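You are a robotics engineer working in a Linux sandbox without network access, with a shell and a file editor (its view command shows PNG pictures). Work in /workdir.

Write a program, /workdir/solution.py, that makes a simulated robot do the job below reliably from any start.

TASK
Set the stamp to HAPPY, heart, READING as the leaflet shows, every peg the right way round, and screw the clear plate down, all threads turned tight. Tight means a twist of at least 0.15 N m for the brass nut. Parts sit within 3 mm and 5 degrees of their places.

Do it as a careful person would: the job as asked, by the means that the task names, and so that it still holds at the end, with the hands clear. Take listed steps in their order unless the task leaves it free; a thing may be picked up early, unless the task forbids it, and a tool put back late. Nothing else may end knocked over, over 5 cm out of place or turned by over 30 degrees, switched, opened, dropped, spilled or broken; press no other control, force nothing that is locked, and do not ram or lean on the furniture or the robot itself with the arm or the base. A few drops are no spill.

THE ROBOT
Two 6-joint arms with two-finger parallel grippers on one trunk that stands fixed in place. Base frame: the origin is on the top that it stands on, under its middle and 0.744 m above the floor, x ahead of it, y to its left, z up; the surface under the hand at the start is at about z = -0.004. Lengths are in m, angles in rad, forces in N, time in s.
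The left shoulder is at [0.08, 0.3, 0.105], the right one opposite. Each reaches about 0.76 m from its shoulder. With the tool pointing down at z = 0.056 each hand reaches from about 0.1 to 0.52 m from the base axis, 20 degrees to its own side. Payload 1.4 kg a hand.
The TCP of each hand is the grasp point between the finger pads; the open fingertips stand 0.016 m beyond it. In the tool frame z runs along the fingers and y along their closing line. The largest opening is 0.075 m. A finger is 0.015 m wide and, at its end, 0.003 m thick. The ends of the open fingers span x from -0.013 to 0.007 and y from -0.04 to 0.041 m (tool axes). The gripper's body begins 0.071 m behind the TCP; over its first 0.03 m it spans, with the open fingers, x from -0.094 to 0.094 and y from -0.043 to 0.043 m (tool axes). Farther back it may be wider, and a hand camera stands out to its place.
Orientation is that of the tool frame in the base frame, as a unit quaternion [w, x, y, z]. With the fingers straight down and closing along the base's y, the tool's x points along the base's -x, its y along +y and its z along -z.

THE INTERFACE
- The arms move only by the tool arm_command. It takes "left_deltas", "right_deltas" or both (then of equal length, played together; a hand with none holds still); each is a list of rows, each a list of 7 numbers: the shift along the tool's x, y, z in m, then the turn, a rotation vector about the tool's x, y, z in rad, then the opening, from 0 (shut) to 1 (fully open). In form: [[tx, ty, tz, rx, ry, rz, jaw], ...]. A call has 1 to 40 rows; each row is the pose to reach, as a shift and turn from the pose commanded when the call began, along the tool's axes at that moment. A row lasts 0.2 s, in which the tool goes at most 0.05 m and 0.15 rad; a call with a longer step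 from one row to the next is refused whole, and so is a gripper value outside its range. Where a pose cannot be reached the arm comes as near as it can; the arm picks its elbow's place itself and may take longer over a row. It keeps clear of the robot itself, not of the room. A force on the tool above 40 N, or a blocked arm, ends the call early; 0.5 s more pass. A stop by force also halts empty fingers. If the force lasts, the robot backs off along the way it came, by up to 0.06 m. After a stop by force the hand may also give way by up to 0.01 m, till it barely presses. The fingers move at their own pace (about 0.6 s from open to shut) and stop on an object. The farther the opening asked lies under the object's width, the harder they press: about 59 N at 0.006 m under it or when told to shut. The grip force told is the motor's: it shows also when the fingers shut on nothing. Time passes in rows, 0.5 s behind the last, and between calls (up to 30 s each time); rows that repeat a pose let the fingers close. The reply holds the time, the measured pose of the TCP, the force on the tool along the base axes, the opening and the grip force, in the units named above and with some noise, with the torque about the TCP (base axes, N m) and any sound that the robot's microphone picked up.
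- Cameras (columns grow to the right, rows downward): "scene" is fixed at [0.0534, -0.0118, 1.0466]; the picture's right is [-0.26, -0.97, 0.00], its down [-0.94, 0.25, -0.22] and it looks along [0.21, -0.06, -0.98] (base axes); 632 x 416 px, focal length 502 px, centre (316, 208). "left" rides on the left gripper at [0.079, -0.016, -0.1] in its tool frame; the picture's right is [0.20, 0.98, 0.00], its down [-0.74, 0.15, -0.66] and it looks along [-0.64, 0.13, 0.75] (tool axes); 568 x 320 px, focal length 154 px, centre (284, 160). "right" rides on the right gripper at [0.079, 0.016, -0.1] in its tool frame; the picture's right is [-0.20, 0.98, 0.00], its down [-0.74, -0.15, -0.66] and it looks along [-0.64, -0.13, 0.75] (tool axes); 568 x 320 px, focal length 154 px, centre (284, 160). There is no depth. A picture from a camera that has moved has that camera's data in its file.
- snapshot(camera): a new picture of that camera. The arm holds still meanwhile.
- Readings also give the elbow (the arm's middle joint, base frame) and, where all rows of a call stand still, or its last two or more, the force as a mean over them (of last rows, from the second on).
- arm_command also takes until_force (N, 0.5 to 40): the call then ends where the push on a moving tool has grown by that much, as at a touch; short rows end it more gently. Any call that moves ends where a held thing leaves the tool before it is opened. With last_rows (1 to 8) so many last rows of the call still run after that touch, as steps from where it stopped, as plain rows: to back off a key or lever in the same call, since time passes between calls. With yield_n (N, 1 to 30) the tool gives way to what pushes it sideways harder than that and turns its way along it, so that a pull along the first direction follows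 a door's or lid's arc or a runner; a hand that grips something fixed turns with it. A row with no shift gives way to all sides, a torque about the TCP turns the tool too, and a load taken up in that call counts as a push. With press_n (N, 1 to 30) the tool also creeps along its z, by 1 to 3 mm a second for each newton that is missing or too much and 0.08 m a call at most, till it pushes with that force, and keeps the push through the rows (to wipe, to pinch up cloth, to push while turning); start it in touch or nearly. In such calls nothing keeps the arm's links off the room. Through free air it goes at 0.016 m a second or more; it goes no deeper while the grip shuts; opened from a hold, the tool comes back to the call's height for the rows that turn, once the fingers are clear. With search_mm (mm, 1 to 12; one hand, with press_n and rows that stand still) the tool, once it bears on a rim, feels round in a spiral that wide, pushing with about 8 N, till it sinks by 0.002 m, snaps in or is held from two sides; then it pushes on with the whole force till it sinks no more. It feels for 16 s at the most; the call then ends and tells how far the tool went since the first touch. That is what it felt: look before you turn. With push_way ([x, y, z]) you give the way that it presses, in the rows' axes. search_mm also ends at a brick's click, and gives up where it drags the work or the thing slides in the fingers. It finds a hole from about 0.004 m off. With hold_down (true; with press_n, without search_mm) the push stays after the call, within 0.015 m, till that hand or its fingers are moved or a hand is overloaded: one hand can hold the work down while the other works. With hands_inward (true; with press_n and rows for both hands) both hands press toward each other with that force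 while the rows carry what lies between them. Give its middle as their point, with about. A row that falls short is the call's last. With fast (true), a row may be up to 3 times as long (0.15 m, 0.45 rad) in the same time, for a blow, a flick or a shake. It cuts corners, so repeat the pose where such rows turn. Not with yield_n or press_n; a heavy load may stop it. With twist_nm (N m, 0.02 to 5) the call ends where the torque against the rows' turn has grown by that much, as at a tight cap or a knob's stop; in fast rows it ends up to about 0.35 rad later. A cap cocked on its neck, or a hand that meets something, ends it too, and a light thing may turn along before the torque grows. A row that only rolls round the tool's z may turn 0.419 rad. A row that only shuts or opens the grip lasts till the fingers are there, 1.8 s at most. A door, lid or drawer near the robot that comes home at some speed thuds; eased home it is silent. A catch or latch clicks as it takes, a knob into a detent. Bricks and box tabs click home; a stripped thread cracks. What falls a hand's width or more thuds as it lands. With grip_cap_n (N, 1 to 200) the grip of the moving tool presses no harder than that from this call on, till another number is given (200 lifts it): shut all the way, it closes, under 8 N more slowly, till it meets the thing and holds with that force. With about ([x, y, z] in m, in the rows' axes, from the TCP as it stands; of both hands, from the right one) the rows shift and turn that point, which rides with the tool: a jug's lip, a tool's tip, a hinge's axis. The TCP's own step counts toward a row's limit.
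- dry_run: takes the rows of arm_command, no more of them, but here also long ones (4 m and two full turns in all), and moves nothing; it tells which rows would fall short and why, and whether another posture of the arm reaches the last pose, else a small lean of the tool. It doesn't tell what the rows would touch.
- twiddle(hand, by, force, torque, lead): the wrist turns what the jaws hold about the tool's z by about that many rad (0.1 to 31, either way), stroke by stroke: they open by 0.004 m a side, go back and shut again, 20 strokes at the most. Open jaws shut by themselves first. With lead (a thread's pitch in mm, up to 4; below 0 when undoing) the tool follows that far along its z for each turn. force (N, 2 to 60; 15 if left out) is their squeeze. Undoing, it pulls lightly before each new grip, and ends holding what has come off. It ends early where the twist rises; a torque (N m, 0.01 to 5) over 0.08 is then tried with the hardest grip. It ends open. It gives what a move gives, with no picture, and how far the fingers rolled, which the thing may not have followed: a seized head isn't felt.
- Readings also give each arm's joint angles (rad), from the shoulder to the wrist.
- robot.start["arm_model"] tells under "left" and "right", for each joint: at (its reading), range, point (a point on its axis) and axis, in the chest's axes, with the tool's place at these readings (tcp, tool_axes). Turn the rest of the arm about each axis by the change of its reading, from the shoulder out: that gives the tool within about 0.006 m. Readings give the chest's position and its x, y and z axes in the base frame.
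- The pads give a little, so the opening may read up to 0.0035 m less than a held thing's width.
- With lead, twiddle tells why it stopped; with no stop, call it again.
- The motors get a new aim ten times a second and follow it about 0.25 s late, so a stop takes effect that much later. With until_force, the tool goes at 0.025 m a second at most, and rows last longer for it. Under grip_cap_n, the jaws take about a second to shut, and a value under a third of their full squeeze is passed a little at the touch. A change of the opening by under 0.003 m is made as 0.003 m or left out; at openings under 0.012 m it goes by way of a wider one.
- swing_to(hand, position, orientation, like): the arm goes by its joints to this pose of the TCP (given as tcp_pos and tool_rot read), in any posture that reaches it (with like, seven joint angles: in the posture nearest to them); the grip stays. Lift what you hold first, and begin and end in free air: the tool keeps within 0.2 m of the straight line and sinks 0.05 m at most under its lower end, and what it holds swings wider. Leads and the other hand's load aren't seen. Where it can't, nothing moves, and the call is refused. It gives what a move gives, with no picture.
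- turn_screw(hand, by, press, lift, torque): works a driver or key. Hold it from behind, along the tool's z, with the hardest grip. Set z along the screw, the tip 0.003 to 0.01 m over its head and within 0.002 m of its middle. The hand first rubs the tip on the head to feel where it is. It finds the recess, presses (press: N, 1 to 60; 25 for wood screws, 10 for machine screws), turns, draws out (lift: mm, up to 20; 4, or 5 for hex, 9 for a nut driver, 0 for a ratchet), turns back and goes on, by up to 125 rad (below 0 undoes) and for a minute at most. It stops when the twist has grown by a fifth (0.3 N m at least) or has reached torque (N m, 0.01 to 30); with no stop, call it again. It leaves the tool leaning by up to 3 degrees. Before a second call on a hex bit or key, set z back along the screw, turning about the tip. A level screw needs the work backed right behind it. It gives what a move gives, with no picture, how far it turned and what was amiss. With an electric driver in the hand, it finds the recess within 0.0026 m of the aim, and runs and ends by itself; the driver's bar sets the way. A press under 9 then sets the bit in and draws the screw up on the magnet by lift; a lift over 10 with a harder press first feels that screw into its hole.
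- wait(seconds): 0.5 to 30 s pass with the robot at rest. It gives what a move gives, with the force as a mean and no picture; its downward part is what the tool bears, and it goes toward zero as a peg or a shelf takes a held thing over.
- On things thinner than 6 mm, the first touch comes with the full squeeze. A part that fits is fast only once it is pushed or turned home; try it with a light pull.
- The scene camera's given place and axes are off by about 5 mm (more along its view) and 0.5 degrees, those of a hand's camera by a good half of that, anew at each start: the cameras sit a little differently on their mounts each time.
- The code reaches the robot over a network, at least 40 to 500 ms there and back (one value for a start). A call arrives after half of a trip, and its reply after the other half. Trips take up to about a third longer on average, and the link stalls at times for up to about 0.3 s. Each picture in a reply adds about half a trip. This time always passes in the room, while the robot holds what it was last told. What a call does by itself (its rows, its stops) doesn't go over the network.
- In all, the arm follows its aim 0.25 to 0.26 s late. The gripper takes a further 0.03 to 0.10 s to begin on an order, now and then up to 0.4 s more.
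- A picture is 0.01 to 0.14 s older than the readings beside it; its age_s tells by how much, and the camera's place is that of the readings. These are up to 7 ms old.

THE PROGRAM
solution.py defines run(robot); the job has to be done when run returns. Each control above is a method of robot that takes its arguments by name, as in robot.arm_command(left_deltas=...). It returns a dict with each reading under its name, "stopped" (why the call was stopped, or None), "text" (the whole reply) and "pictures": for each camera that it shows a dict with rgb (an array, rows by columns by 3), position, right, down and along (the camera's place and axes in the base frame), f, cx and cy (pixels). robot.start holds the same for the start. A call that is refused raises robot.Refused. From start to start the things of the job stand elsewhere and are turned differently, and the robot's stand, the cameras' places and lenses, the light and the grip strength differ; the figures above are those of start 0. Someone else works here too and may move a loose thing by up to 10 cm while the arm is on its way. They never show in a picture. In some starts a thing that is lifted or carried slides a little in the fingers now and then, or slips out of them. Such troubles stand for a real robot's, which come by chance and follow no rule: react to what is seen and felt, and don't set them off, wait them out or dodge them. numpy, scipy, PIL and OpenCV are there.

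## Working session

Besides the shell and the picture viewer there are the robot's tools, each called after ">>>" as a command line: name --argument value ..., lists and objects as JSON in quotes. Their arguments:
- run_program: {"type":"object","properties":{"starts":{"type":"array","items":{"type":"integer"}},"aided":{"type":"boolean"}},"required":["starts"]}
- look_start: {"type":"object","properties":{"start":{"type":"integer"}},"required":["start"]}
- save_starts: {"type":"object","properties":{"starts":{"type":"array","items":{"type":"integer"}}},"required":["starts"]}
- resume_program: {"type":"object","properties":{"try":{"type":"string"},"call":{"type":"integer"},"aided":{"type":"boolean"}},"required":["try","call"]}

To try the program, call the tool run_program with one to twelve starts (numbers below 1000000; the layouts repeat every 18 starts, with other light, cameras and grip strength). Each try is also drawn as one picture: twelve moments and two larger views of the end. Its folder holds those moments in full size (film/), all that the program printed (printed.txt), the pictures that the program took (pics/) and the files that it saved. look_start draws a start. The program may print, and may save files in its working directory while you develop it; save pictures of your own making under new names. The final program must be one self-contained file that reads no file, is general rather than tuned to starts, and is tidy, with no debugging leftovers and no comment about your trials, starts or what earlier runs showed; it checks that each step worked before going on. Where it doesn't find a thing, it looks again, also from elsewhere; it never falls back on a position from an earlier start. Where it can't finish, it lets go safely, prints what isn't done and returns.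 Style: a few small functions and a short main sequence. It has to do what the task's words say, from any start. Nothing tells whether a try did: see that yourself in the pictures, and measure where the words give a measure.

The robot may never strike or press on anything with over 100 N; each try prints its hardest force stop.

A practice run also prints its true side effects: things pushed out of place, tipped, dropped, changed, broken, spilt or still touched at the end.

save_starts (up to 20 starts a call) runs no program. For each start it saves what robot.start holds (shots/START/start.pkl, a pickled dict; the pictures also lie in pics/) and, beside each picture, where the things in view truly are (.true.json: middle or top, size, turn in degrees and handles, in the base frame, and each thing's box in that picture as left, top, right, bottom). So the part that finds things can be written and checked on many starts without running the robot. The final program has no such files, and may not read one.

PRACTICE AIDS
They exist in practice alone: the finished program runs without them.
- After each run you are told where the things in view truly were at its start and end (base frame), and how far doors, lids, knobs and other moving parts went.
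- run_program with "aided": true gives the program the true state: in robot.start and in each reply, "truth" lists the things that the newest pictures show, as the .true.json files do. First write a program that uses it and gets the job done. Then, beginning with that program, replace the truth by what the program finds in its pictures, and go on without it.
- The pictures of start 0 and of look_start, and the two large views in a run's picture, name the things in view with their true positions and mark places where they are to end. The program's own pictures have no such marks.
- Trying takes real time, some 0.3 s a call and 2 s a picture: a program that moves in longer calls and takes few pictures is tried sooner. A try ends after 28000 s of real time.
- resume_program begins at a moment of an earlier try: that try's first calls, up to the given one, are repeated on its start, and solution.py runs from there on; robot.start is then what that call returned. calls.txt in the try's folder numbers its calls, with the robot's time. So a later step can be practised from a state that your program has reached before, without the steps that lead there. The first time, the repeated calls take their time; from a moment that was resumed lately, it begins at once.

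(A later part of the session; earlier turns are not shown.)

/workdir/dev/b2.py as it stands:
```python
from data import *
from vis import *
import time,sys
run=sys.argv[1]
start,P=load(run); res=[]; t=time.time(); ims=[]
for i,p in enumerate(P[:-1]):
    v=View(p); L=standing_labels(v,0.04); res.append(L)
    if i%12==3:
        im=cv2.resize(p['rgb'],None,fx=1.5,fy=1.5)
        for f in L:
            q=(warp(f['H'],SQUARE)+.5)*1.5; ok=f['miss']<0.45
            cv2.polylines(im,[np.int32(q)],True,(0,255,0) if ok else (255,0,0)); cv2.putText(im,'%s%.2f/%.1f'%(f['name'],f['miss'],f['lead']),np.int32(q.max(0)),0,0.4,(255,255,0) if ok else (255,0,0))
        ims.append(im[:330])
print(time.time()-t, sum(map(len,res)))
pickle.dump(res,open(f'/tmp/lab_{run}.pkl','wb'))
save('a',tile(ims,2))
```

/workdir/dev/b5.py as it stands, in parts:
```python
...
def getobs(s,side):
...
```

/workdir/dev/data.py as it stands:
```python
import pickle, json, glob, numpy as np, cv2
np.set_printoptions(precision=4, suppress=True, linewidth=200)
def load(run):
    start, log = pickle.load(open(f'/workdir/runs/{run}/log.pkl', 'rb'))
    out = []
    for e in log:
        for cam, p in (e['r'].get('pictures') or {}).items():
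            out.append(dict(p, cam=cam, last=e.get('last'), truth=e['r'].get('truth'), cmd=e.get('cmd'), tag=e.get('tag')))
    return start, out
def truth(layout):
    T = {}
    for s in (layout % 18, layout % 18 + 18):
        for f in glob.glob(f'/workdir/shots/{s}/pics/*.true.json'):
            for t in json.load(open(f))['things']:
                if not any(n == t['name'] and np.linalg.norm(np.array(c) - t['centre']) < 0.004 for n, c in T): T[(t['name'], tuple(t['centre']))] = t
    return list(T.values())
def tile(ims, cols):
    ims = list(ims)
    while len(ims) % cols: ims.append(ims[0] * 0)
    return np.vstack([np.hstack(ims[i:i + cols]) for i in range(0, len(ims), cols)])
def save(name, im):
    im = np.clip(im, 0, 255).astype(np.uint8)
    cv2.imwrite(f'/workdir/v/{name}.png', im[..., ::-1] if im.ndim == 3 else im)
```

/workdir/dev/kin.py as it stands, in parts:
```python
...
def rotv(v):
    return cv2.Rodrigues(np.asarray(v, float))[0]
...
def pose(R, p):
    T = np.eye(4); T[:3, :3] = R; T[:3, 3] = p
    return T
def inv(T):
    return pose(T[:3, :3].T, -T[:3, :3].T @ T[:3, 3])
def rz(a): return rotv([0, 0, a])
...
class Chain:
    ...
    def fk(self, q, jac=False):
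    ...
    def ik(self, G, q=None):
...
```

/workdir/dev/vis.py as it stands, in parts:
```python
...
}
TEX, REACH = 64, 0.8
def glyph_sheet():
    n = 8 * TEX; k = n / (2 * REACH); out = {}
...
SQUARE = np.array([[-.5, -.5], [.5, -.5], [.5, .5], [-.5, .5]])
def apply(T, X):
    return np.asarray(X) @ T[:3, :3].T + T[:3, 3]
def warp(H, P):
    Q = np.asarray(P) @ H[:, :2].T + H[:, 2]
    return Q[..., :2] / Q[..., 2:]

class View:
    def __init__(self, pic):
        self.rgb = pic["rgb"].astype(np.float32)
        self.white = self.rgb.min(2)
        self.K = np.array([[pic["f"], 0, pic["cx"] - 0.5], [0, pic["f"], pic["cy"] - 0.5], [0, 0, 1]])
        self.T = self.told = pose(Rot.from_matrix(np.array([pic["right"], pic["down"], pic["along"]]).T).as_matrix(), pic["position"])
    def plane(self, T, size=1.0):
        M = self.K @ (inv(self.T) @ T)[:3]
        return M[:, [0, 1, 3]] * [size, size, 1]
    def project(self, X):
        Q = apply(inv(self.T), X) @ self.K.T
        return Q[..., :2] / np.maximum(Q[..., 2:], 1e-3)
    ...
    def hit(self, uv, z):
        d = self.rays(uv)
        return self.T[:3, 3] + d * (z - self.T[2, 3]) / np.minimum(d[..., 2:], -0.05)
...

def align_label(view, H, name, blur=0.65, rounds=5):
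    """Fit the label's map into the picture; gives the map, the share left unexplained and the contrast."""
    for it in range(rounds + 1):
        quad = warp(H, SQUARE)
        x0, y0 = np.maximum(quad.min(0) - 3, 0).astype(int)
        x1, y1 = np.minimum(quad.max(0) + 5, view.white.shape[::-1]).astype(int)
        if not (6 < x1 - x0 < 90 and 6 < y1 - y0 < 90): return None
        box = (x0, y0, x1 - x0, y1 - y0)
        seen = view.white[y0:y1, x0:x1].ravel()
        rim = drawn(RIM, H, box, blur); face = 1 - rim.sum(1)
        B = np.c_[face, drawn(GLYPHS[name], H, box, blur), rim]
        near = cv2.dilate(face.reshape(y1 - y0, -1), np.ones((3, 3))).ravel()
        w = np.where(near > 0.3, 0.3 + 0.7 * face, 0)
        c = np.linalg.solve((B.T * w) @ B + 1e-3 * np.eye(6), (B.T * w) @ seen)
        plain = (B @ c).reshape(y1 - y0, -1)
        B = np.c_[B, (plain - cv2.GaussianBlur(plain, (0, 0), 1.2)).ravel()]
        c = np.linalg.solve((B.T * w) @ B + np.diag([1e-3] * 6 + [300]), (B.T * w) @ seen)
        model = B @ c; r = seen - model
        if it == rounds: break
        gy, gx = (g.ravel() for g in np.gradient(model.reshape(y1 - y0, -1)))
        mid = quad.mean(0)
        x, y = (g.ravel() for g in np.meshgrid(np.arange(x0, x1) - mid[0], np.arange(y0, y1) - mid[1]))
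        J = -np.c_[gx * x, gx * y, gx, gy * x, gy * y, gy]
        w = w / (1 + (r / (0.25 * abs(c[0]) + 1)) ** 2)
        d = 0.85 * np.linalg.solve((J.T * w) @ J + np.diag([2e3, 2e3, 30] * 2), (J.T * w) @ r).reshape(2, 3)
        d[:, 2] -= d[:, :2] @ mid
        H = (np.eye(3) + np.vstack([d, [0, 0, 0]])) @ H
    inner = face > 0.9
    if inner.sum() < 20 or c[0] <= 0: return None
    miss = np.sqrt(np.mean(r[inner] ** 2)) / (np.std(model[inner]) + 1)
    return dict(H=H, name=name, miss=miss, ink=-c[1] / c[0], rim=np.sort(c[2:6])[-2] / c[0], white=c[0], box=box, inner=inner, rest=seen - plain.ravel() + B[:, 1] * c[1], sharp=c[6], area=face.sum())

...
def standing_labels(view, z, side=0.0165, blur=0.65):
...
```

View /workdir/v/a.png

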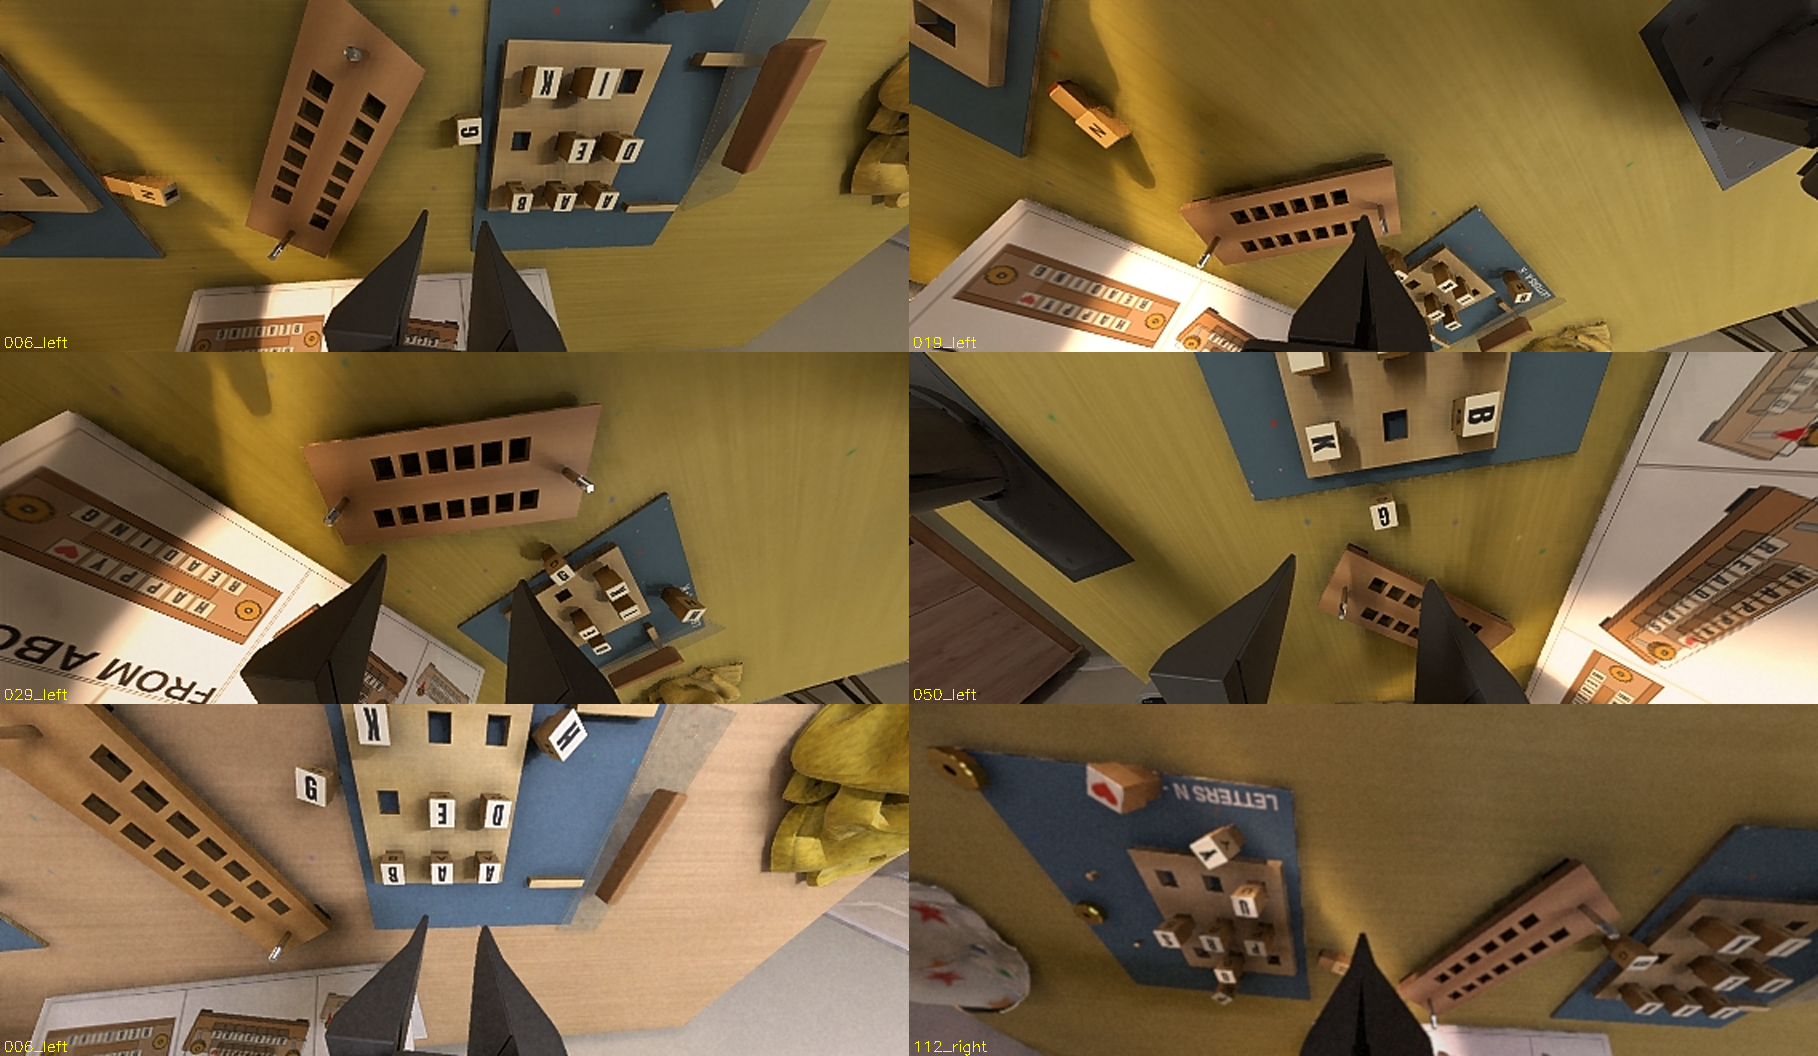

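```bash
cd /workdir/dev; export OMP_NUM_THREADS=1 OPENBLAS_NUM_THREADS=1; python3 - <<'E'
s=open('vis.py').read()
s=s.replace('self.white = self.rgb.min(2)','self.white = cv2.GaussianBlur(self.rgb, (0, 0), CFG["pre"]) @ np.float32(CFG["mix"]) if CFG["mix"] else cv2.GaussianBlur(self.rgb, (0, 0), CFG["pre"]).min(2)')
s=s.replace('TEX, REACH = 64, 0.8','TEX, REACH = 64, 0.8\nCFG = dict(pre=0.55, mix=None)')
s=s.replace('        plain = (B @ c)','        ink = -c[1] / (abs(c[0]) + 1)\n        plain = (B @ c)').replace('ink=-c[1] / c[0]','ink=ink').replace('blur=0.65','blur=0.72')
open('vis.py','w').write(s)
E
cat > b6.py <<'E'
from data import *
from vis import *
import sys,collections
cv2.setNumThreads(1)
pre,blur=float(sys.argv[1]),float(sys.argv[2]); CFG['pre']=pre; CFG['mix']=eval(sys.argv[3])
out=f'{sys.argv[1:]}\n'
for s in (0,4,16,8):
    start,P=load(f'004_start{s}')
    for side in ('left','right'):
        D=[]
        for p in P[:-1]:
            if p['cam']!=side: continue
            v=View(p)
            for f in standing_labels(v,0.04,blur=blur):
                q=warp(f['H'],SQUARE)
                if f['miss']<0.4 and f['area']>130 and q.min()>1 and q[:,0].max()<566 and f['rim']<0.8 and f['ink']>0.5: D.append((f,v.hit(warp(f['H'],[0,0]),0.042)))
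        bad=0
        for f,X in D:
            votes=collections.Counter(g['name'] for g,Y in D if np.linalg.norm(X-Y)<0.016)
            bad+=votes.most_common(1)[0][0]!=f['name']
        out+='%d%s n%d bad%d miss%.2f lead%.2f sh%.1f| '%(s,side[0],len(D),bad,np.median([f['miss'] for f,_ in D]),np.percentile([f['lead'] for f,_ in D],20),np.median([f['sharp'] for f,_ in D]))
print(out)
E
echo "0.55 0.72 None 0.7 0.82 None 0.55 0.6 None 0.55 0.72 [.2,.4,.4]" | xargs -n3 -P2 python3 b6.py
```

```text
['0.55', '0.72', 'None']
0l n113 bad8 miss0.15 lead1.29 sh0.3| 0r n148 bad3 miss0.16 lead1.44 sh0.6| 4l n148 bad4 miss0.18 lead1.32 sh0.8| 4r n122 bad14 miss0.17 lead1.26 sh-0.1| 16l n106 bad5 miss0.22 lead1.25 sh1.1| 16r n161 bad8 miss0.17 lead1.31 sh0.1| 8l n95 bad3 miss0.17 lead1.33 sh0.8| 8r n165 bad1 miss0.18 lead1.43 sh0.9| 
['0.7', '0.82', 'None']
0l n113 bad11 miss0.14 lead1.24 sh0.2| 0r n151 bad7 miss0.14 lead1.43 sh0.5| 4l n153 bad5 miss0.14 lead1.41 sh0.6| 4r n126 bad21 miss0.16 lead1.16 sh-0.2| 16l n105 bad5 miss0.16 lead1.33 sh0.8| 16r n165 bad19 miss0.16 lead1.20 sh0.0| 8l n97 bad3 miss0.13 lead1.45 sh0.6| 8r n172 bad4 miss0.12 lead1.44 sh0.7| 
['0.55', '0.6', 'None']
0l n112 bad8 miss0.16 lead1.28 sh0.0| 0r n150 bad5 miss0.16 lead1.46 sh0.3| 4l n148 bad3 miss0.16 lead1.38 sh0.5| 4r n114 bad12 miss0.17 lead1.34 sh-0.4| 16l n106 bad5 miss0.20 lead1.33 sh0.7| 16r n160 bad8 miss0.18 lead1.24 sh-0.2| 8l n95 bad2 miss0.16 lead1.40 sh0.5| 8r n165 bad0 miss0.16 lead1.51 sh0.5| 
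['0.55', '0.72', '[.2,.4,.4]']
0l n107 bad14 miss0.14 lead1.26 sh0.1| 0r n144 bad4 miss0.14 lead1.48 sh0.5| 4l n147 bad5 miss0.16 lead1.32 sh0.8| 4r n117 bad9 miss0.15 lead1.26 sh-0.1| 16l n106 bad5 miss0.19 lead1.27 sh0.9| 16r n154 bad5 miss0.16 lead1.39 sh0.1| 8l n96 bad2 miss0.16 lead1.35 sh0.7| 8r n165 bad0 miss0.16 lead1.46 sh0.8| 
```

```bash
cd /workdir/dev; export OMP_NUM_THREADS=1 OPENBLAS_NUM_THREADS=1; sed -i 's/CFG = dict(pre=0.55, mix=None)/CFG = dict(pre=0.55, mix=[0.1,0.4,0.5])/; s/blur=0.72/blur=0.66/' vis.py; echo 0 4 16 8 | xargs -n1 -P2 sh -c 'python3 b2.py 004_start$0'
cat > b7.py <<'E'
from b5 import *
OUT={}
for s in (0,4,16,8):
    for side in ('left','right'):
        ch,V,O,tr=getobs(s,side)
        M=[inv(v.tool)@v.told for v in V]; mount=pose(Rot.from_matrix([m[:3,:3] for m in M]).mean().as_matrix(),np.mean([m[:3,3] for m in M],0))
        for v in V: v.q=ch.ik(v.told@inv(mount),v.qr); v.qc=ch.ik(v.cmd,v.qr)
        C=[]
        for o in sorted(O,key=lambda o:-o[1]['area']):
            if o[1]['miss']>0.3: continue
            for c in C:
                if c[0][1]['name']==o[1]['name'] and np.linalg.norm(np.mean([k[2] for k in c],0)-o[2])<0.02: c.append(o); break
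            else: C.append([o])
        C=[c for c in C if len(c)>4]
        vi=np.array([o[0] for c in C for o in c]); li=np.array([j for j,c in enumerate(C) for o in c]); uv=np.array([warp(o[1]['H'],[0,0]) for c in C for o in c])
        X0=np.array([np.mean([o[2] for o in c],0) for c in C]); anchor=[]
        for j,c in enumerate(C):
            nm={'*':'heart peg'}.get(c[0][1]['name'],'letter %s peg'%c[0][1]['name'].lower())
            t=[t for t in tr if t['name']==nm and np.linalg.norm(X0[j,:2]-t['centre'][:2])<0.016]
            if t: anchor.append((j,t[0]['centre'][:2]+[t[0]['foot_top_z'][1]]))
        aj=[a for a,_ in anchor]; aX=np.array([b for _,b in anchor]).reshape(-1,3); n=len(V)
        def resid(cams,X):
            R=np.array([c[:3,:3] for c in cams])[vi]; p=np.array([c[:3,3] for c in cams])[vi]
            Q=np.einsum('nij,ni->nj',R,X[li]-p); x=Q[:,:2]/Q[:,2:]
            return np.r_[(x*V[0].K[0,0]+V[0].K[:2,2]-uv).ravel()/0.2,(X[aj]-aX).ravel()/0.0006]
        def lever(q):
            T,J=ch.fk(q,True); return J[2]+np.cross(J[3:].T,-0.1*T[:3,2])[:,2]
        for v in V: v.g=lever(v.q)
        E=np.array([v.qc-v.q for v in V]); print(s,side,len(vi),len(C),len(aj),'lag+',(np.percentile(E,80,0)*1e3).round(1),'lag-',(np.percentile(E,20,0)*1e3).round(1))
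        for i,v in enumerate(V): v.dq=np.sign(v.q-V[i-1].q) if i else np.sign(E[0])
        for mode,fn in (('none',lambda v:0*v.q),('tanh',lambda v:np.tanh((v.qc-v.q)/0.002)),('dq',lambda v:v.dq),('lin',lambda v:(v.qc-v.q)/E.std(0))):
            def cams(x):
                Mx=mount@pose(rotv(x[:3]),x[3:6])
                return [ch.fk(v.q+x[6:12]+x[12:18]*v.g+x[18:24]*fn(v)+x[24:30]*np.tanh(v.g/0.01))@Mx for v in V]
            def model(x):
                return np.r_[resid(cams(x),X0+x[30:].reshape(-1,3)),x[:30]/([.006]*3+[.003]*3+[.05]*6+[.2]*6+[.01]*12)]
            r=least_squares(model,np.zeros(30+X0.size),loss='linear',x_scale=0.01,max_nfev=5)
            r=least_squares(model,r.x,loss='soft_l1',x_scale=0.01); r=least_squares(model,r.x,loss='cauchy',f_scale=2,x_scale=0.01); x=r.x
            print('  ',mode,'px %.2f'%(np.median(abs(r.fun[:uv.size]))*.2*1.48),'anch %.2f'%(np.std(r.fun[uv.size:-30])*.6),end='')
        print('\n    cam',np.degrees(x[:3]).round(1),(x[3:6]*1e3).round(1),'off',np.degrees(x[6:12]).round(1),'sag',x[12:18].round(3),'dir',np.degrees(x[18:24]).round(2),'play',np.degrees(x[24:30]).round(2))
        X=X0+x[30:].reshape(-1,3); cs=cams(x); sz=[]
        for v,c in zip(V,cs): v.T=c
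        for j,c in enumerate(C):
            for i,f,_ in c:
                if f['area']>200: Q=V[i].hit(warp(f['H'],SQUARE),X[j,2]); sz.append(np.linalg.norm(Q-np.roll(Q,1,0),axis=1)[:2])
        print('    label size',np.median(sz,0)*1e3,'z',(X[:,2]*1e3).round(1))
        OUT[s,side]=cs
pickle.dump(OUT,open('/workdir/dev/cams004.pkl','wb'))
E
python3 b7.py
```

```text
16.757238149642944 684
18.157963275909424 840
17.35911750793457 828
17.48134732246399 768
0 left 97 6 4 lag+ [ 5.4 12.5 10.2 13.4 10.4  6.3] lag- [ -7.7 -14.4 -11.9 -10.9 -10.3  -9.7]
   none px 0.46 anch 5.44   tanh px 0.24 anch 4.92   dq px 0.20 anch 4.31   lin px 0.27 anch 4.67
    cam [-0.   0.1  0.1] [ 0.6 -6.5  1.5] off [ 1.3  0.2 -0.5  2.5  1.5 -2.3] sag [-0.    -0.02   0.007 -0.179 -0.235  0.037] dir [-0.11 -0.18 -0.08 -0.13 -0.06 -0.03] play [-0.   -0.01  0.02 -0.05  0.08 -0.17]
    label size [17.9947 17.9214] z [45.5 46.  45.5 46.1 47.3 46.6]
0 right 166 9 7 lag+ [ 4.9 10.4  9.5  7.  10.8  6.4] lag- [ -4.5 -12.2  -8.9 -10.6 -11.2  -8.2]
   none px 0.38 anch 3.48   tanh px 0.26 anch 4.26   dq px 0.23 anch 4.07   lin px 0.27 anch 4.15
    cam [-0.2 -0.2 -0.1] [-2.6  1.6  2.3] off [ 0.1 -1.4  0.8 -2.4  0.4  1.3] sag [-0.    -0.052  0.034 -0.082  0.006  0.286] dir [-0.1  -0.03  0.01 -0.06 -0.06  0.  ] play [-0.    0.05 -0.03  0.03 -0.04 -0.27]
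    label size [18.1234 17.9765] z [45.6 46.1 46.  45.8 45.2 46.  44.  45.7 46.1]
4 left 163 9 7 lag+ [ 4.5 12.   8.4  8.1  6.   4.9] lag- [ -6.7 -13.4  -9.1 -10.2 -10.2  -8.3]
   none px 0.36 anch 0.62   tanh px 0.15 anch 0.71   dq px 0.16 anch 0.67   lin px 0.20 anch 0.66
    cam [0.1 0.1 0.1] [ 0.1  2.7 -0.8] off [ 1.7 -0.8  0.8 -0.6  3.2  0. ] sag [ 0.    -0.043  0.059 -0.152 -0.128 -0.027] dir [-0.14 -0.04 -0.02 -0.07 -0.06 -0.08] play [-0.    0.03 -0.03  0.    0.08  0.11]
    label size [16.3232 16.2001] z [39.1 39.6 38.8 39.6 38.8 38.4 38.4 38.5 33.7]
4 right 112 9 5 lag+ [ 4.6 13.2  9.3 11.3  9.2  7.2] lag- [ -3.9 -13.9 -12.5 -11.7  -7.9  -7.6]
   none px 0.33 anch 5.02   tanh px 0.11 anch 5.76   dq px 0.14 anch 5.54   lin px 0.14 anch 5.71
    cam [-0.1 -0.1 -0.1] [ 1.5 -1.1 -1.7] off [ 1.3  0.7 -0.8  3.1  2.  -1.7] sag [-0.     0.014 -0.037 -0.053 -0.045  0.249] dir [-0.11 -0.12 -0.03 -0.11 -0.07 -0.02] play [ 0.   -0.03  0.03 -0.   -0.11 -0.22]
    label size [16.5421 16.4742] z [39.1 33.9 39.  33.3 39.1 39.4 34.9 39.1 39.2]
16 left 125 9 7 lag+ [ 4.1 10.4  9.   7.6  9.3  6.8] lag- [ -5.2 -13.3  -9.9 -10.4 -10.8  -6.8]
   none px 0.25 anch 6.34   tanh px 0.18 anch 5.98   dq px 0.16 anch 5.87   lin px 0.19 anch 6.10
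    cam [0.5 0.1 0.1] [ 0.4  3.9 -0.9] off [ 0.8 -0.8  1.   2.4  0.6 -3.4] sag [ 0.    -0.055  0.044 -0.205 -0.161  0.035] dir [-0.1  -0.08 -0.01 -0.05 -0.06 -0.03] play [-0.    0.03 -0.04  0.06  0.01 -0.04]
    label size [16.4547 16.3204] z [39.5 45.3 44.2 45.8 45.5 44.8 44.1 44.7 44.3]
16 right 165 8 5 lag+ [ 3.9 11.5  9.6 11.4  9.3 10. ] lag- [ -3.6 -13.  -10.9 -11.8  -7.7  -9.9]
   none px 0.43 anch 3.39   tanh px 0.23 anch 2.22   dq px 0.20 anch 2.31   lin px 0.27 anch 2.35
    cam [ 0.3 -0.2 -0.1] [-0.3 -5.9 -3.9] off [0.7 0.2 0.3 1.1 1.7 0.6] sag [ 0.     0.005  0.037 -0.155 -0.125 -0.069] dir [-0.13 -0.09 -0.01 -0.1  -0.05 -0.05] play [-0.   -0.01 -0.01  0.1   0.    0.02]
    label size [16.5571 16.5286] z [45.3 45.3 44.8 44.8 44.8 44.4 43.9 45.2]
8 left 118 9 6 lag+ [ 4.5  9.2 11.3  8.9  9.   8.3] lag- [ -5.5 -14.9  -7.8 -10.5  -8.3  -5.8]
   none px 0.30 anch 4.07   tanh px 0.19 anch 3.87   dq px 0.17 anch 4.07   lin px 0.25 anch 3.94
    cam [0.4 0.2 0.3] [-1.  -2.3 -3. ] off [ 0.2 -0.8  0.4  1.5 -1.  -5.7] sag [-0.    -0.02   0.011 -0.224 -0.356  1.621] dir [-0.1  -0.1  -0.07 -0.09 -0.01 -0.16] play [-0.    0.03 -0.02  0.01  0.12 -1.07]
    label size [17.6697 17.5965] z [40.5 39.6 40.  40.  40.5 39.8 40.4 39.9 39.4]
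8 right 189 9 6 lag+ [ 4.8  9.8 10.1  5.8  9.6  7.4] lag- [ -6.  -13.6  -8.1 -10.2  -8.   -9.1]
   none px 0.40 anch 0.26   tanh px 0.18 anch 0.53   dq px 0.19 anch 0.54   lin px 0.23 anch 0.46
    cam [ 0.6 -0.2 -0.1] [ 0.3 -1.7 -0.2] off [ 0.1 -1.7  0.9 -0.4  0.6  1.9] sag [ 0.    -0.074  0.049 -0.257 -0.269  0.329] dir [-0.16 -0.1  -0.01 -0.05 -0.1  -0.03] play [ 0.    0.06 -0.04  0.19  0.06 -0.17]
    label size [17.6063 17.5652] z [34.6 40.3 40.1 39.5 39.1 38.9 39.4 39.  39.5]
```

```bash
cd /workdir/dev; export OMP_NUM_THREADS=1 OPENBLAS_NUM_THREADS=1; cat >> data.py <<'E'
def views004(s):
    from vis import View
    start, P = load(f'004_start{s}'); C = pickle.load(open('/workdir/dev/cams004.pkl', 'rb')); V = []
    for side in ('left', 'right'):
        for p, c in zip([p for p in P if p['cam'] == side], C[s, side]):
            v = View(p); v.T = c; v.side = side; V.append(v)
    return V
E
cat > b8.py <<'E'
from data import *
from vis import *
def look(v,X,half,n=360):
    z=X-v.T[:3,3]; d=np.linalg.norm(z); z/=d; x=np.cross(z,[0,0,1]); x/=np.linalg.norm(x); y=np.cross(z,x)
    T=pose(np.c_[x,y,z],X-half*(x+y)); H=v.plane(T,2*half/n)
    return cv2.warpPerspective(v.rgb,H,(n,n),flags=cv2.WARP_INVERSE_MAP|cv2.INTER_CUBIC),np.linalg.inv(H)
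def best(V,X,k,m=25):
    c=[]
    for v in V:
        u=v.project(X); Z=apply(inv(v.T),X)[2]
        if Z>0.03 and m<u[0]<568-m and m<u[1]<125: c.append((Z,v))
    return [v for _,v in sorted(c,key=lambda t:t[0])[:k]]
if __name__=='__main__':
    ims=[]
    V=views004(0)
    for X in ([0.295,0.087,0.005],[0.257,0.045,0.005]):
        X=np.array(X); ims+=[look(v,X,0.032,300)[0] for v in best(V,X,3)]
    for X in ([0.469,-0.199,0.009],[0.296,-0.429,0.008]):
        X=np.array(X); ims+=[look(v,X,0.032,300)[0] for v in best(V,X,3,15)]
    X=np.array([0.287,-0.06,0.03])+rz(np.radians(13))@[0.088,0,0]; ims+=[look(v,X,0.055,300)[0] for v in best(V,X,6)]
    V=views004(8)
    X=np.array([0.327,-0.341,0.005]); ims+=[look(v,X,0.032,300)[0] for v in best(V,X,3,15)]
    X=np.array([0.396,0.118,0.0]); ims+=[look(v,X,0.045,300)[0] for v in best(V,X,3,15)]
    save('a',tile(ims,6))
E
python3 b8.py
```

```text
(no output)
```

View /workdir/v/a.png

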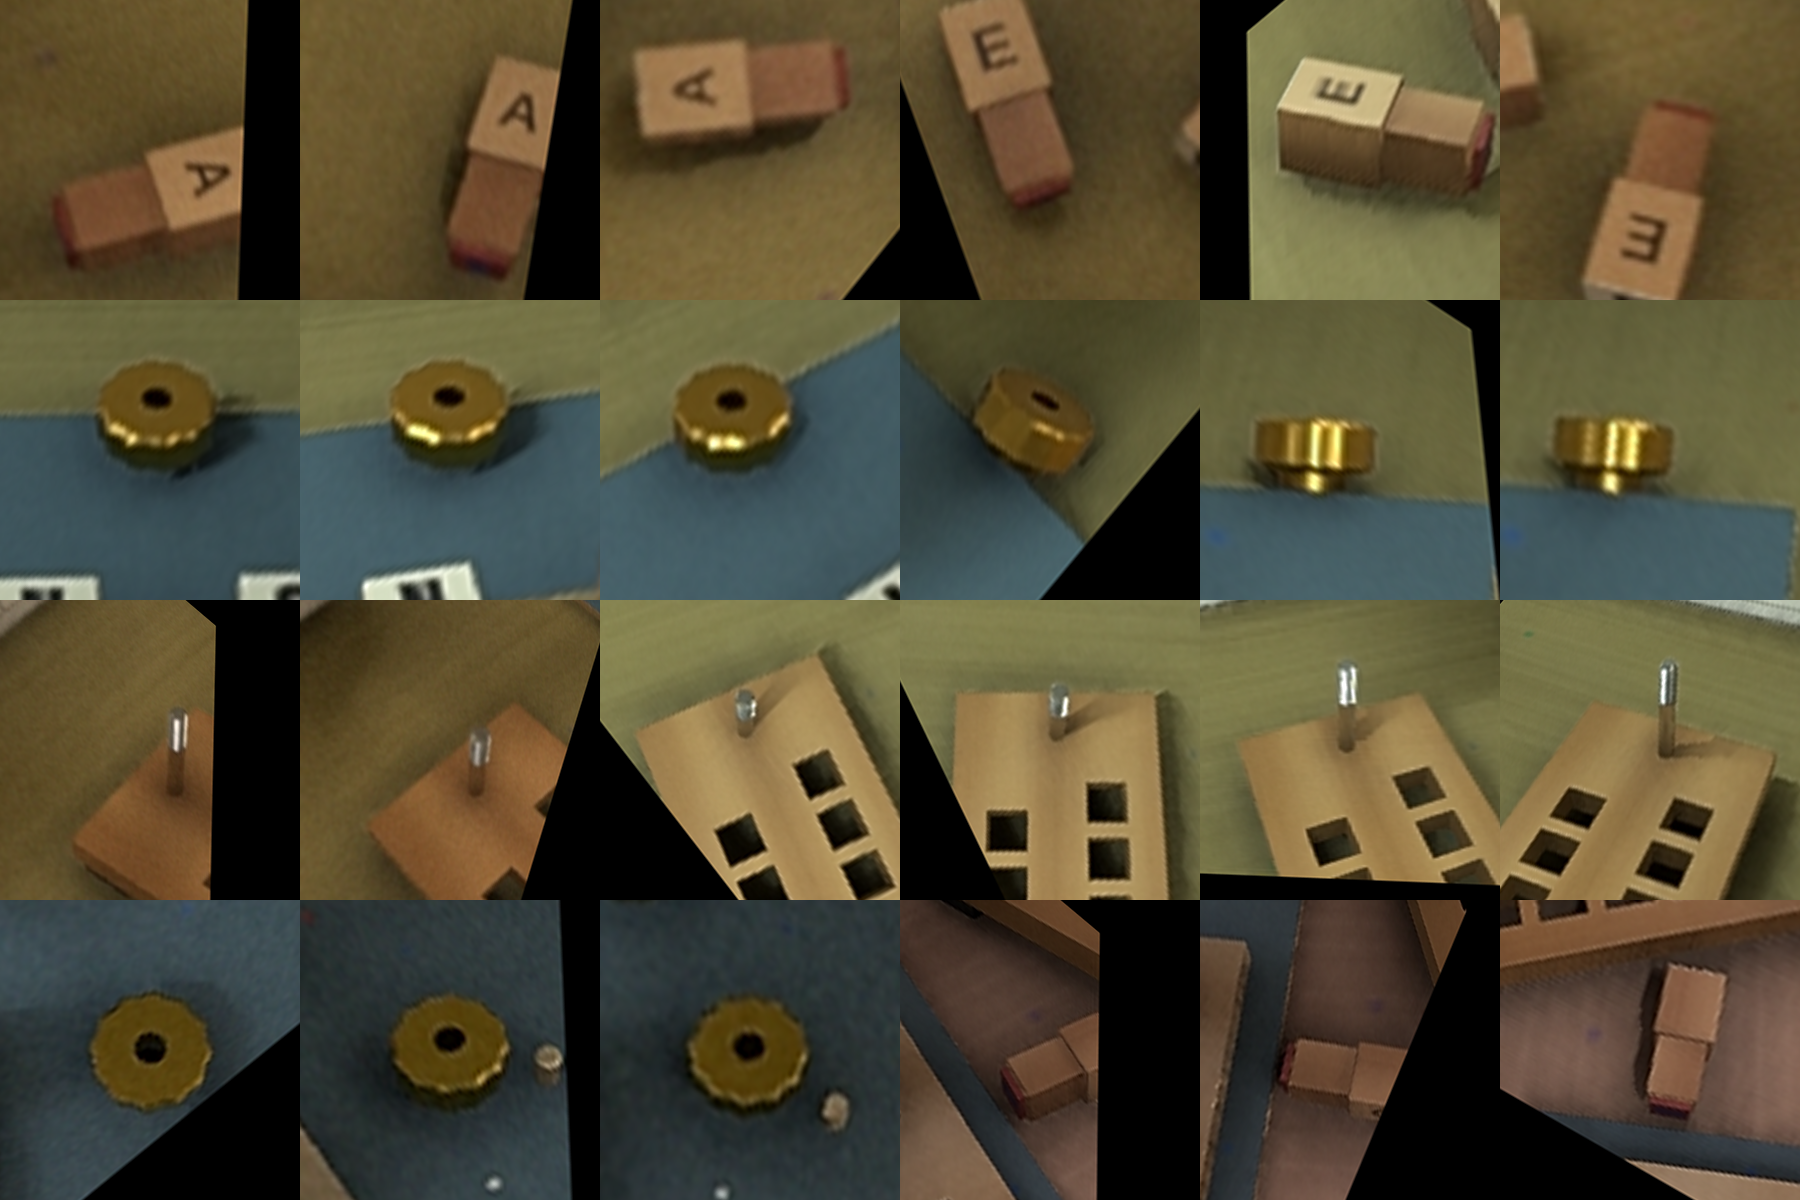

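```bash
cd /workdir/dev; export OMP_NUM_THREADS=1 OPENBLAS_NUM_THREADS=1; cat > edge.py <<'E'
from vis import *
def outline(corners, step=0.003, closed=True, trim=0.0015):
    """Sample points and tangents (n x 6) along a polygon."""
    C = np.asarray(corners, float); out = []
    for a, b in list(zip(C, np.roll(C, -1, 0)))[:None if closed else -1]:
        L = np.linalg.norm(b - a); d = (b - a) / L
        n = step if step >= 1 else max(2, int(L / step))
        out += [np.r_[a + d * t, d] for t in np.linspace(trim, L - trim, n)]
    return np.array(out)
def rect(cx, cy, z, sx, sy):
    return np.c_[SQUARE * [sx, sy] + [cx, cy], [z] * 4]
def hidden(P, eye, boxes):
    out = np.zeros(len(P), bool)
    for T, half in boxes:
        a = apply(inv(T), P); d = apply(inv(T), eye) - a + 1e-12
        t0, t1 = (-np.asarray(half) - a) / d, (half - a) / d
        lo, hi = np.minimum(t0, t1).max(1), np.maximum(t0, t1).min(1)
        out |= (lo < hi) & (hi > 0) & (lo < 1)
    return out
def find_edges(view, E, reach):
    uv = view.project(E[:, :3])
    t = view.project(E[:, :3] + 1e-4 * E[:, 3:]) - uv
    t /= np.linalg.norm(t, axis=1, keepdims=True) + 1e-12
    n = t[:, ::-1] * [1, -1]
    s = np.arange(-reach - 1.5, reach + 1.6, 0.5)
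    g = uv[:, None] + s[:, None] * n[:, None]
    if not hasattr(view, 'soft'): view.soft = cv2.GaussianBlur(view.rgb, (0, 0), 0.6)
    prof = sum(cv2.remap(view.soft, np.float32(g + k * t[:, None]), None, cv2.INTER_CUBIC, borderMode=cv2.BORDER_REPLICATE) for k in (-1, 0, 1)) / 3
    grad = np.linalg.norm(prof[:, 2:] - prof[:, :-2], axis=2)
    peak = (grad[:, 1:-1] >= grad[:, 2:]) & (grad[:, 1:-1] > grad[:, :-2])
    k = np.argmax(peak * np.sqrt(grad[:, 1:-1]) * np.exp(-0.5 * (s[2:-2] / reach) ** 2), 1) + 1
    i = np.arange(len(E)); a, b, c = grad[i, k - 1], grad[i, k], grad[i, k + 1]
    off = s[k + 1] + 0.25 * np.clip((a - c) / np.minimum(a - 2 * b + c, -1e-6), -1, 1)
    ok = peak.any(1) & (uv > 2).all(1) & (uv < np.array(view.white.shape[::-1]) - 3).all(1)
    return uv + off[:, None] * n, n, ok * b ** 2 / (b ** 2 + 100)
E
cat > b9.py <<'E'
from data import *
from edge import *
from scipy.optimize import least_squares
def fit(V,shape,x,sig,iters=(4,3,2,1.5,1.5)):
    x=np.array(x,float); x0=x.copy(); sig=np.array(sig)
    for reach in iters:
        E,boxes=shape(x); M=[]
        for v in V:
            u=v.project(E[:,:3]); Z=apply(inv(v.T),E[:,:3])[:,2]
            i=np.nonzero((Z>0.03)&(Z<0.2)&(u[:,1]>2)&(u[:,1]<125)&(u[:,0]>2)&(u[:,0]<565)&~hidden(E[:,:3],v.T[:3,3],boxes))[0]
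            if len(i): M.append((v,i,*find_edges(v,E[i],reach)))
        def res(x):
            E,_=shape(x); return np.concatenate([((v.project(E[i,:3])-u)*n).sum(1)*w/0.3 for v,i,u,n,w in M]+[(x-x0)/sig])
        r=least_squares(res,x,loss='cauchy',x_scale=sig,max_nfev=8); x=r.x
    return x,np.median(abs(r.fun))*.3*1.48,len(r.fun)
def holder(x):
    T=pose(rotv([x[4],x[5],0])@rz(x[3]),x[:3]); L,W,a,b,p,r=x[6:]
    E=[outline(rect(0,0,0,L,W),12)]+[outline(rect((k-(n-1)/2)*p,sg*r/2,0,a,b),3,trim=0.003) for n,sg in ((6,1),(7,-1)) for k in range(n)]
    E=np.vstack(E); return np.c_[apply(T,E[:,:3]),E[:,3:]@T[:3,:3].T],[]
def peg(x):
    T=pose(rz(x[3])@rotv([0,np.pi/2+x[4],0]),x[:3]); w,h,a,l=x[5:]
    E=[outline(rect(0,0,0,w,w),4),outline(rect(0,0,-h,w,w),4),outline(rect(0,0,-h-l,a,a),3)]
    for c in SQUARE: E+=[outline([[*c*w,0],[*c*w,-h]],5,False),outline([[*c*a,-h],[*c*a,-h-l]],5,False)]
    E=np.vstack(E); m=0.0003
    return np.c_[apply(T,E[:,:3]),E[:,3:]@T[:3,:3].T],[(T@pose(np.eye(3),[0,0,-h/2]),np.array([w,w,h])/2-m),(T@pose(np.eye(3),[0,0,-h-l/2]),np.array([a,a,l])/2-m)]
def bar(x):
    T=pose(rz(x[3])@rotv([x[4],x[5],0]),x[:3]); l,w,h=x[6:]
    E=np.vstack([outline(rect(0,0,0,l,w),10),outline(rect(0,0,-h,l,w),10)]+[outline([[*c*[l,w],0],[*c*[l,w],-h]],4,False) for c in SQUARE])
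    return np.c_[apply(T,E[:,:3]),E[:,3:]@T[:3,:3].T],[(T@pose(np.eye(3),[0,0,-h/2]),np.array([l,w,h])/2-.0003)]
def rack(x):
    T=pose(rz(x[3]),x[:3]); L,W,a,p,r=x[4:]
    E=np.vstack([outline(rect(0,0,0,L,W),12)]+[outline(rect(i*p,j*r,0,a,a),3,trim=0.003) for i in (-1,0,1) for j in (-1,0,1)])
    return np.c_[apply(T,E[:,:3]),E[:,3:]@T[:3,:3].T],[]
def nut(x):
    a=np.linspace(0,2*np.pi,24,endpoint=False); c,s=np.cos(a),np.sin(a)
    return np.vstack([np.c_[x[0]+r/2*c,x[1]+r/2*s,x[2]+0*c,-s,c,0*c] for r in x[3:]]),[]
if __name__=='__main__':
  for s in (0,4,16,8):
    V=views004(s); tr=truth(s); h=[t for t in tr if t['name']=='stamp holder'][0]; k=h['size'][0]/0.212; z0=h['foot_top_z'][0]
    print('==',s,k,z0)
    for side in ('left','right'):
        W=[v for v in V if v.side==side]
        x,e,n=fit(W,holder,[*h['centre'][:2],z0+0.021*k,np.radians(h['yaw']),0,0,.212*k,.078*k,.015*k,.015*k,.0205*k,.037*k],[.01]*3+[.05]*3+[.003]*6)
        print(side,'holder',(x[:2]-h['centre'][:2])*1e3,'z',(x[2]-z0)/k*1e3,np.degrees(x[3:6]).round(1),(x[6:]/k*1e3).round(2),round(e,2),n)
    for t in tr:
        W=[v for v in V if v.side==('left' if t['centre'][1]>0 else 'right')]
        if 'peg' in t['name'] and t['tilt']>80:
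            R=[fit(W,peg,[*(t['centre']+rz(a)@[.0217*k,0,0]),a,0,.018*k,.022*k,.014*k,.019*k],[.01]*3+[.1,.02]+[.003]*4) for a in np.radians(t['yaw']+np.array([0,90,180,270]))]
            j=int(np.argmin([abs(r[0][5]/k-.018)+abs(r[0][6]/k-.022)+abs(r[0][7]/k-.014)+r[1]*.01 for r in R])); x,e,n=R[j]
            print('  peg',j,(x[2]-z0)/k*1e3,(x[5:]/k*1e3).round(2),round(e,2),n)
        if t['name']=='press plate':
            x,e,n=fit(W,bar,[*t['centre'][:2],t['centre'][2]+.0155*k,np.radians(t['yaw']),0,0,.1*k,.015*k,.025*k],[.01]*3+[.1]*3+[.02,.003,.003],(8,6,4,3,2,1.5))
            print('  bar',(x[:3]-t['centre'])/k*1e3,np.degrees(x[3:6]).round(1),t['tilt'],(x[6:]/k*1e3).round(2),round(e,2),n)
        if t['name']=='letter r peg':
            x,e,n=fit(W,rack,[*t['centre'][:2],t['foot_top_z'][0]+.012*k,np.radians(t['yaw']),.122*k,.135*k,.016*k,.0415*k,.045*k],[.003]*3+[.03]+[.005]*5,(6,4,3,2,1.5))
            print('  rack',(x[:2]-t['centre'][:2])/k*1e3,(x[2]-t['foot_top_z'][0])/k*1e3,(x[4:]/k*1e3).round(2),round(e,2),n)
        if t['name']=='brass nut' and t['tilt']<3:
            x,e,n=fit(W,nut,[*t['centre'][:2],t['foot_top_z'][1],.025*k,.007*k],[.003]*5)
            print('  nut',(x[:3]-t['centre'])/k*1e3,(x[3:]/k*1e3).round(2),round(e,2),n)
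E
python3 b9.py
```

```text
== 0 1.009433962264151 -0.004
left holder [0.6035 3.3948] z 22.906947212089108 [11.7 -0.6 -0.2] [213.38  77.19  16.77  14.57  20.59  36.3 ] 0.25 696
right holder [ 1.8486 -0.9718] z 24.119953756862103 [12.6  0.4  0.7] [205.57  78.36  12.74  15.07  20.56  37.1 ] 0.24 2024
  peg 2 13.08364212001714 [18.87 25.18 13.93 18.22] 0.1 841
  peg 3 8.804336274559615 [17.71 21.62 16.07 15.92] 0.17 417
  rack [ 1.3409 -0.7316] 11.314890051577633 [127.4  123.77  16.09  40.86  45.66] 0.26 1643
  bar [-4.1419  0.0532 14.7654] [2.6 0.6 0.6] 0 [106.78  13.25  22.39] 0.34 642
  nut [ 1.3123 -1.4502  6.1408] [22.67 11.2 ] 0.34 159
== 4 0.9056603773584906 -0.006
left holder [-3.2243 -0.1563] z 22.61099863321903 [-160.5   -0.2    0.9] [211.28  78.29  15.16  15.1   20.6   36.98] 0.37 794
right holder [ 0.7725 -1.5512] z 21.697179577885713 [-159.1   -0.     0.8] [213.92  73.41  13.35  19.24  20.9   39.91] 0.11 1572
  rack [ 2.5838 -0.84  ] 11.04985905088676 [128.86 138.55  16.17  42.35  45.38] 0.14 1044
  bar [ 2.1646 -0.0387 13.9028] [-15.1  -6.4  -0.1] 6 [100.71  13.13  22.43] 0.33 299
  nut [ 0.0457 -0.7143  7.5843] [26.54  0.03] 0.12 215
== 16 0.9150943396226415 0.0
left holder [0.4826 1.6038] z 22.26798678869851 [134.2   0.4   1.3] [211.83  77.08   5.46  14.52  20.67  38.84] 0.07 1886
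right holder [-0.6067 -0.5551] z 20.77147238044744 [134.8   0.8   1. ] [217.95  78.76  13.48  14.52  21.24  37.72] 0.23 662
  peg 2 8.187235029790834 [15.74 22.93 11.84 16.63] 0.17 468
  rack [-5.6073 -0.5364] 11.243590093350527 [128.33 138.41  15.65  41.26  45.22] 0.38 2417
  bar [-1.6494  3.6775 12.6884] [14.8 -2.3  8.9] 9 [121.35  12.43  23.95] 0.3 455
  nut [1.8417 1.0616 7.1024] [18.9  10.62] 0.31 361
== 8 0.9811320754716981 -0.008
left holder [ 0.5148 -0.3858] z 23.38535516163035 [-177.2   -0.5    0.7] [205.63  78.75   5.51  14.38  20.74  37.18] 0.18 1230
right holder [-2.093  -1.1181] z 25.104924296988493 [-176.6    0.2    0.3] [208.89  77.02  14.77  14.94  20.17  36.4 ] 0.27 715
  peg 2 2.718075829556322 [22.12 21.27 13.12 20.5 ] 0.19 373
  rack [0.0082 0.1895] 10.355594954846234 [127.22 137.48  16.17  41.09  45.12] 0.36 1906
  bar [-6.695   1.429  14.4026] [-37.6   6.3  -4.4] 6 [101.84  18.51  24.75] 0.18 173
  nut [-0.806   0.6673  5.0539] [24.67  6.35] 0.51 219
```

```bash
cd /workdir/dev; export OMP_NUM_THREADS=1 OPENBLAS_NUM_THREADS=1; cat > b10.py <<'E'
from b9 import *
s=16
V=views004(s); tr=truth(s); h=[t for t in tr if t['name']=='stamp holder'][0]; k=h['size'][0]/0.212; z0=h['foot_top_z'][0]
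x=np.array([*h['centre'][:2],z0+0.022*k,np.radians(h['yaw']),0,0,.212*k,.078*k,.015*k,.015*k,.0205*k,.037*k]); E,_=holder(x); ims=[]
for v in V:
    u=v.project(x[:3])
    if 60<u[0]<500 and 20<u[1]<100 and apply(inv(v.T),x[:3])[2]>0.03:
        im=cv2.resize(v.rgb,None,fx=3,fy=3,interpolation=cv2.INTER_CUBIC)
        e,n,w=find_edges(v,E,3)
        for p,q,ww in zip(v.project(E[:,:3]),e,w):
            cv2.circle(im,np.int32(p*3+1),1,(0,255,0),-1)
            if ww>0.1: cv2.circle(im,np.int32(q*3+1),1,(255,0,255),-1)
        c=int(np.clip(u[0]*3,300,1404)); ims.append(im[:420,c-300:c+300])
print(len(ims)); save('a',tile(ims[:3]+ims[-3:],3))
E
python3 b10.py; sed -i 's/^        OUT\[s,side\]=cs/        OUT[s,side]=cs; print("   A",[(C[j][0][1]["name"],((X[j]-a)*1e3).round(1).tolist()) for j,a in anchor if np.abs(X[j]-a).max()>0.0012])/' b7.py; sed -i "s/for mode,fn in (('none'.*/for mode,fn in (('dq',lambda v:v.dq),):/" b7.py; python3 b7.py | grep "   A"
```

```text
11
   A [('A', [-8.3, -0.5, -0.4]), ('D', [-8.9, 0.3, -0.2]), ('G', [-9.6, 0.1, 0.1]), ('I', [-8.6, 1.5, 0.8])]
   A [('P', [8.7, -0.2, -0.1]), ('R', [8.2, 0.1, -0.2]), ('S', [8.3, -0.0, -0.9]), ('N', [8.8, 0.3, -0.1]), ('P', [8.6, 0.1, -1.2]), ('*', [7.8, -0.2, -0.1]), ('Y', [8.5, -0.1, -0.0])]
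   A [('H', [1.9, 0.0, 0.1])]
   A [('P', [-11.2, -0.5, 0.0]), ('O', [-11.3, -0.1, -0.1]), ('N', [-12.3, 0.6, 0.4]), ('R', [-11.6, -0.2, 0.2]), ('P', [-11.9, 0.2, 0.2])]
   A [('G', [-13.2, 0.5, 0.5]), ('I', [-12.3, 0.3, 0.3]), ('H', [-11.6, 1.2, 0.6]), ('E', [-12.6, -0.0, -0.1]), ('A', [-12.2, -0.5, -0.7]), ('D', [-11.8, -0.0, -0.3]), ('A', [-12.9, -0.4, -0.6])]
   A [('Y', [-5.1, -0.9, 0.3]), ('R', [-4.8, -0.6, -0.4]), ('P', [-5.4, 0.3, -0.2]), ('P', [-5.0, 0.1, -1.2]), ('*', [-5.2, -0.5, 0.3])]
   A [('A', [-8.7, 0.0, -0.2]), ('E', [-9.0, 0.2, 0.1]), ('I', [-8.1, 1.2, 0.9]), ('A', [-8.6, -0.5, -0.6]), ('H', [-8.3, 0.6, 0.8]), ('D', [-7.9, -0.3, -0.3])]
   A []
```

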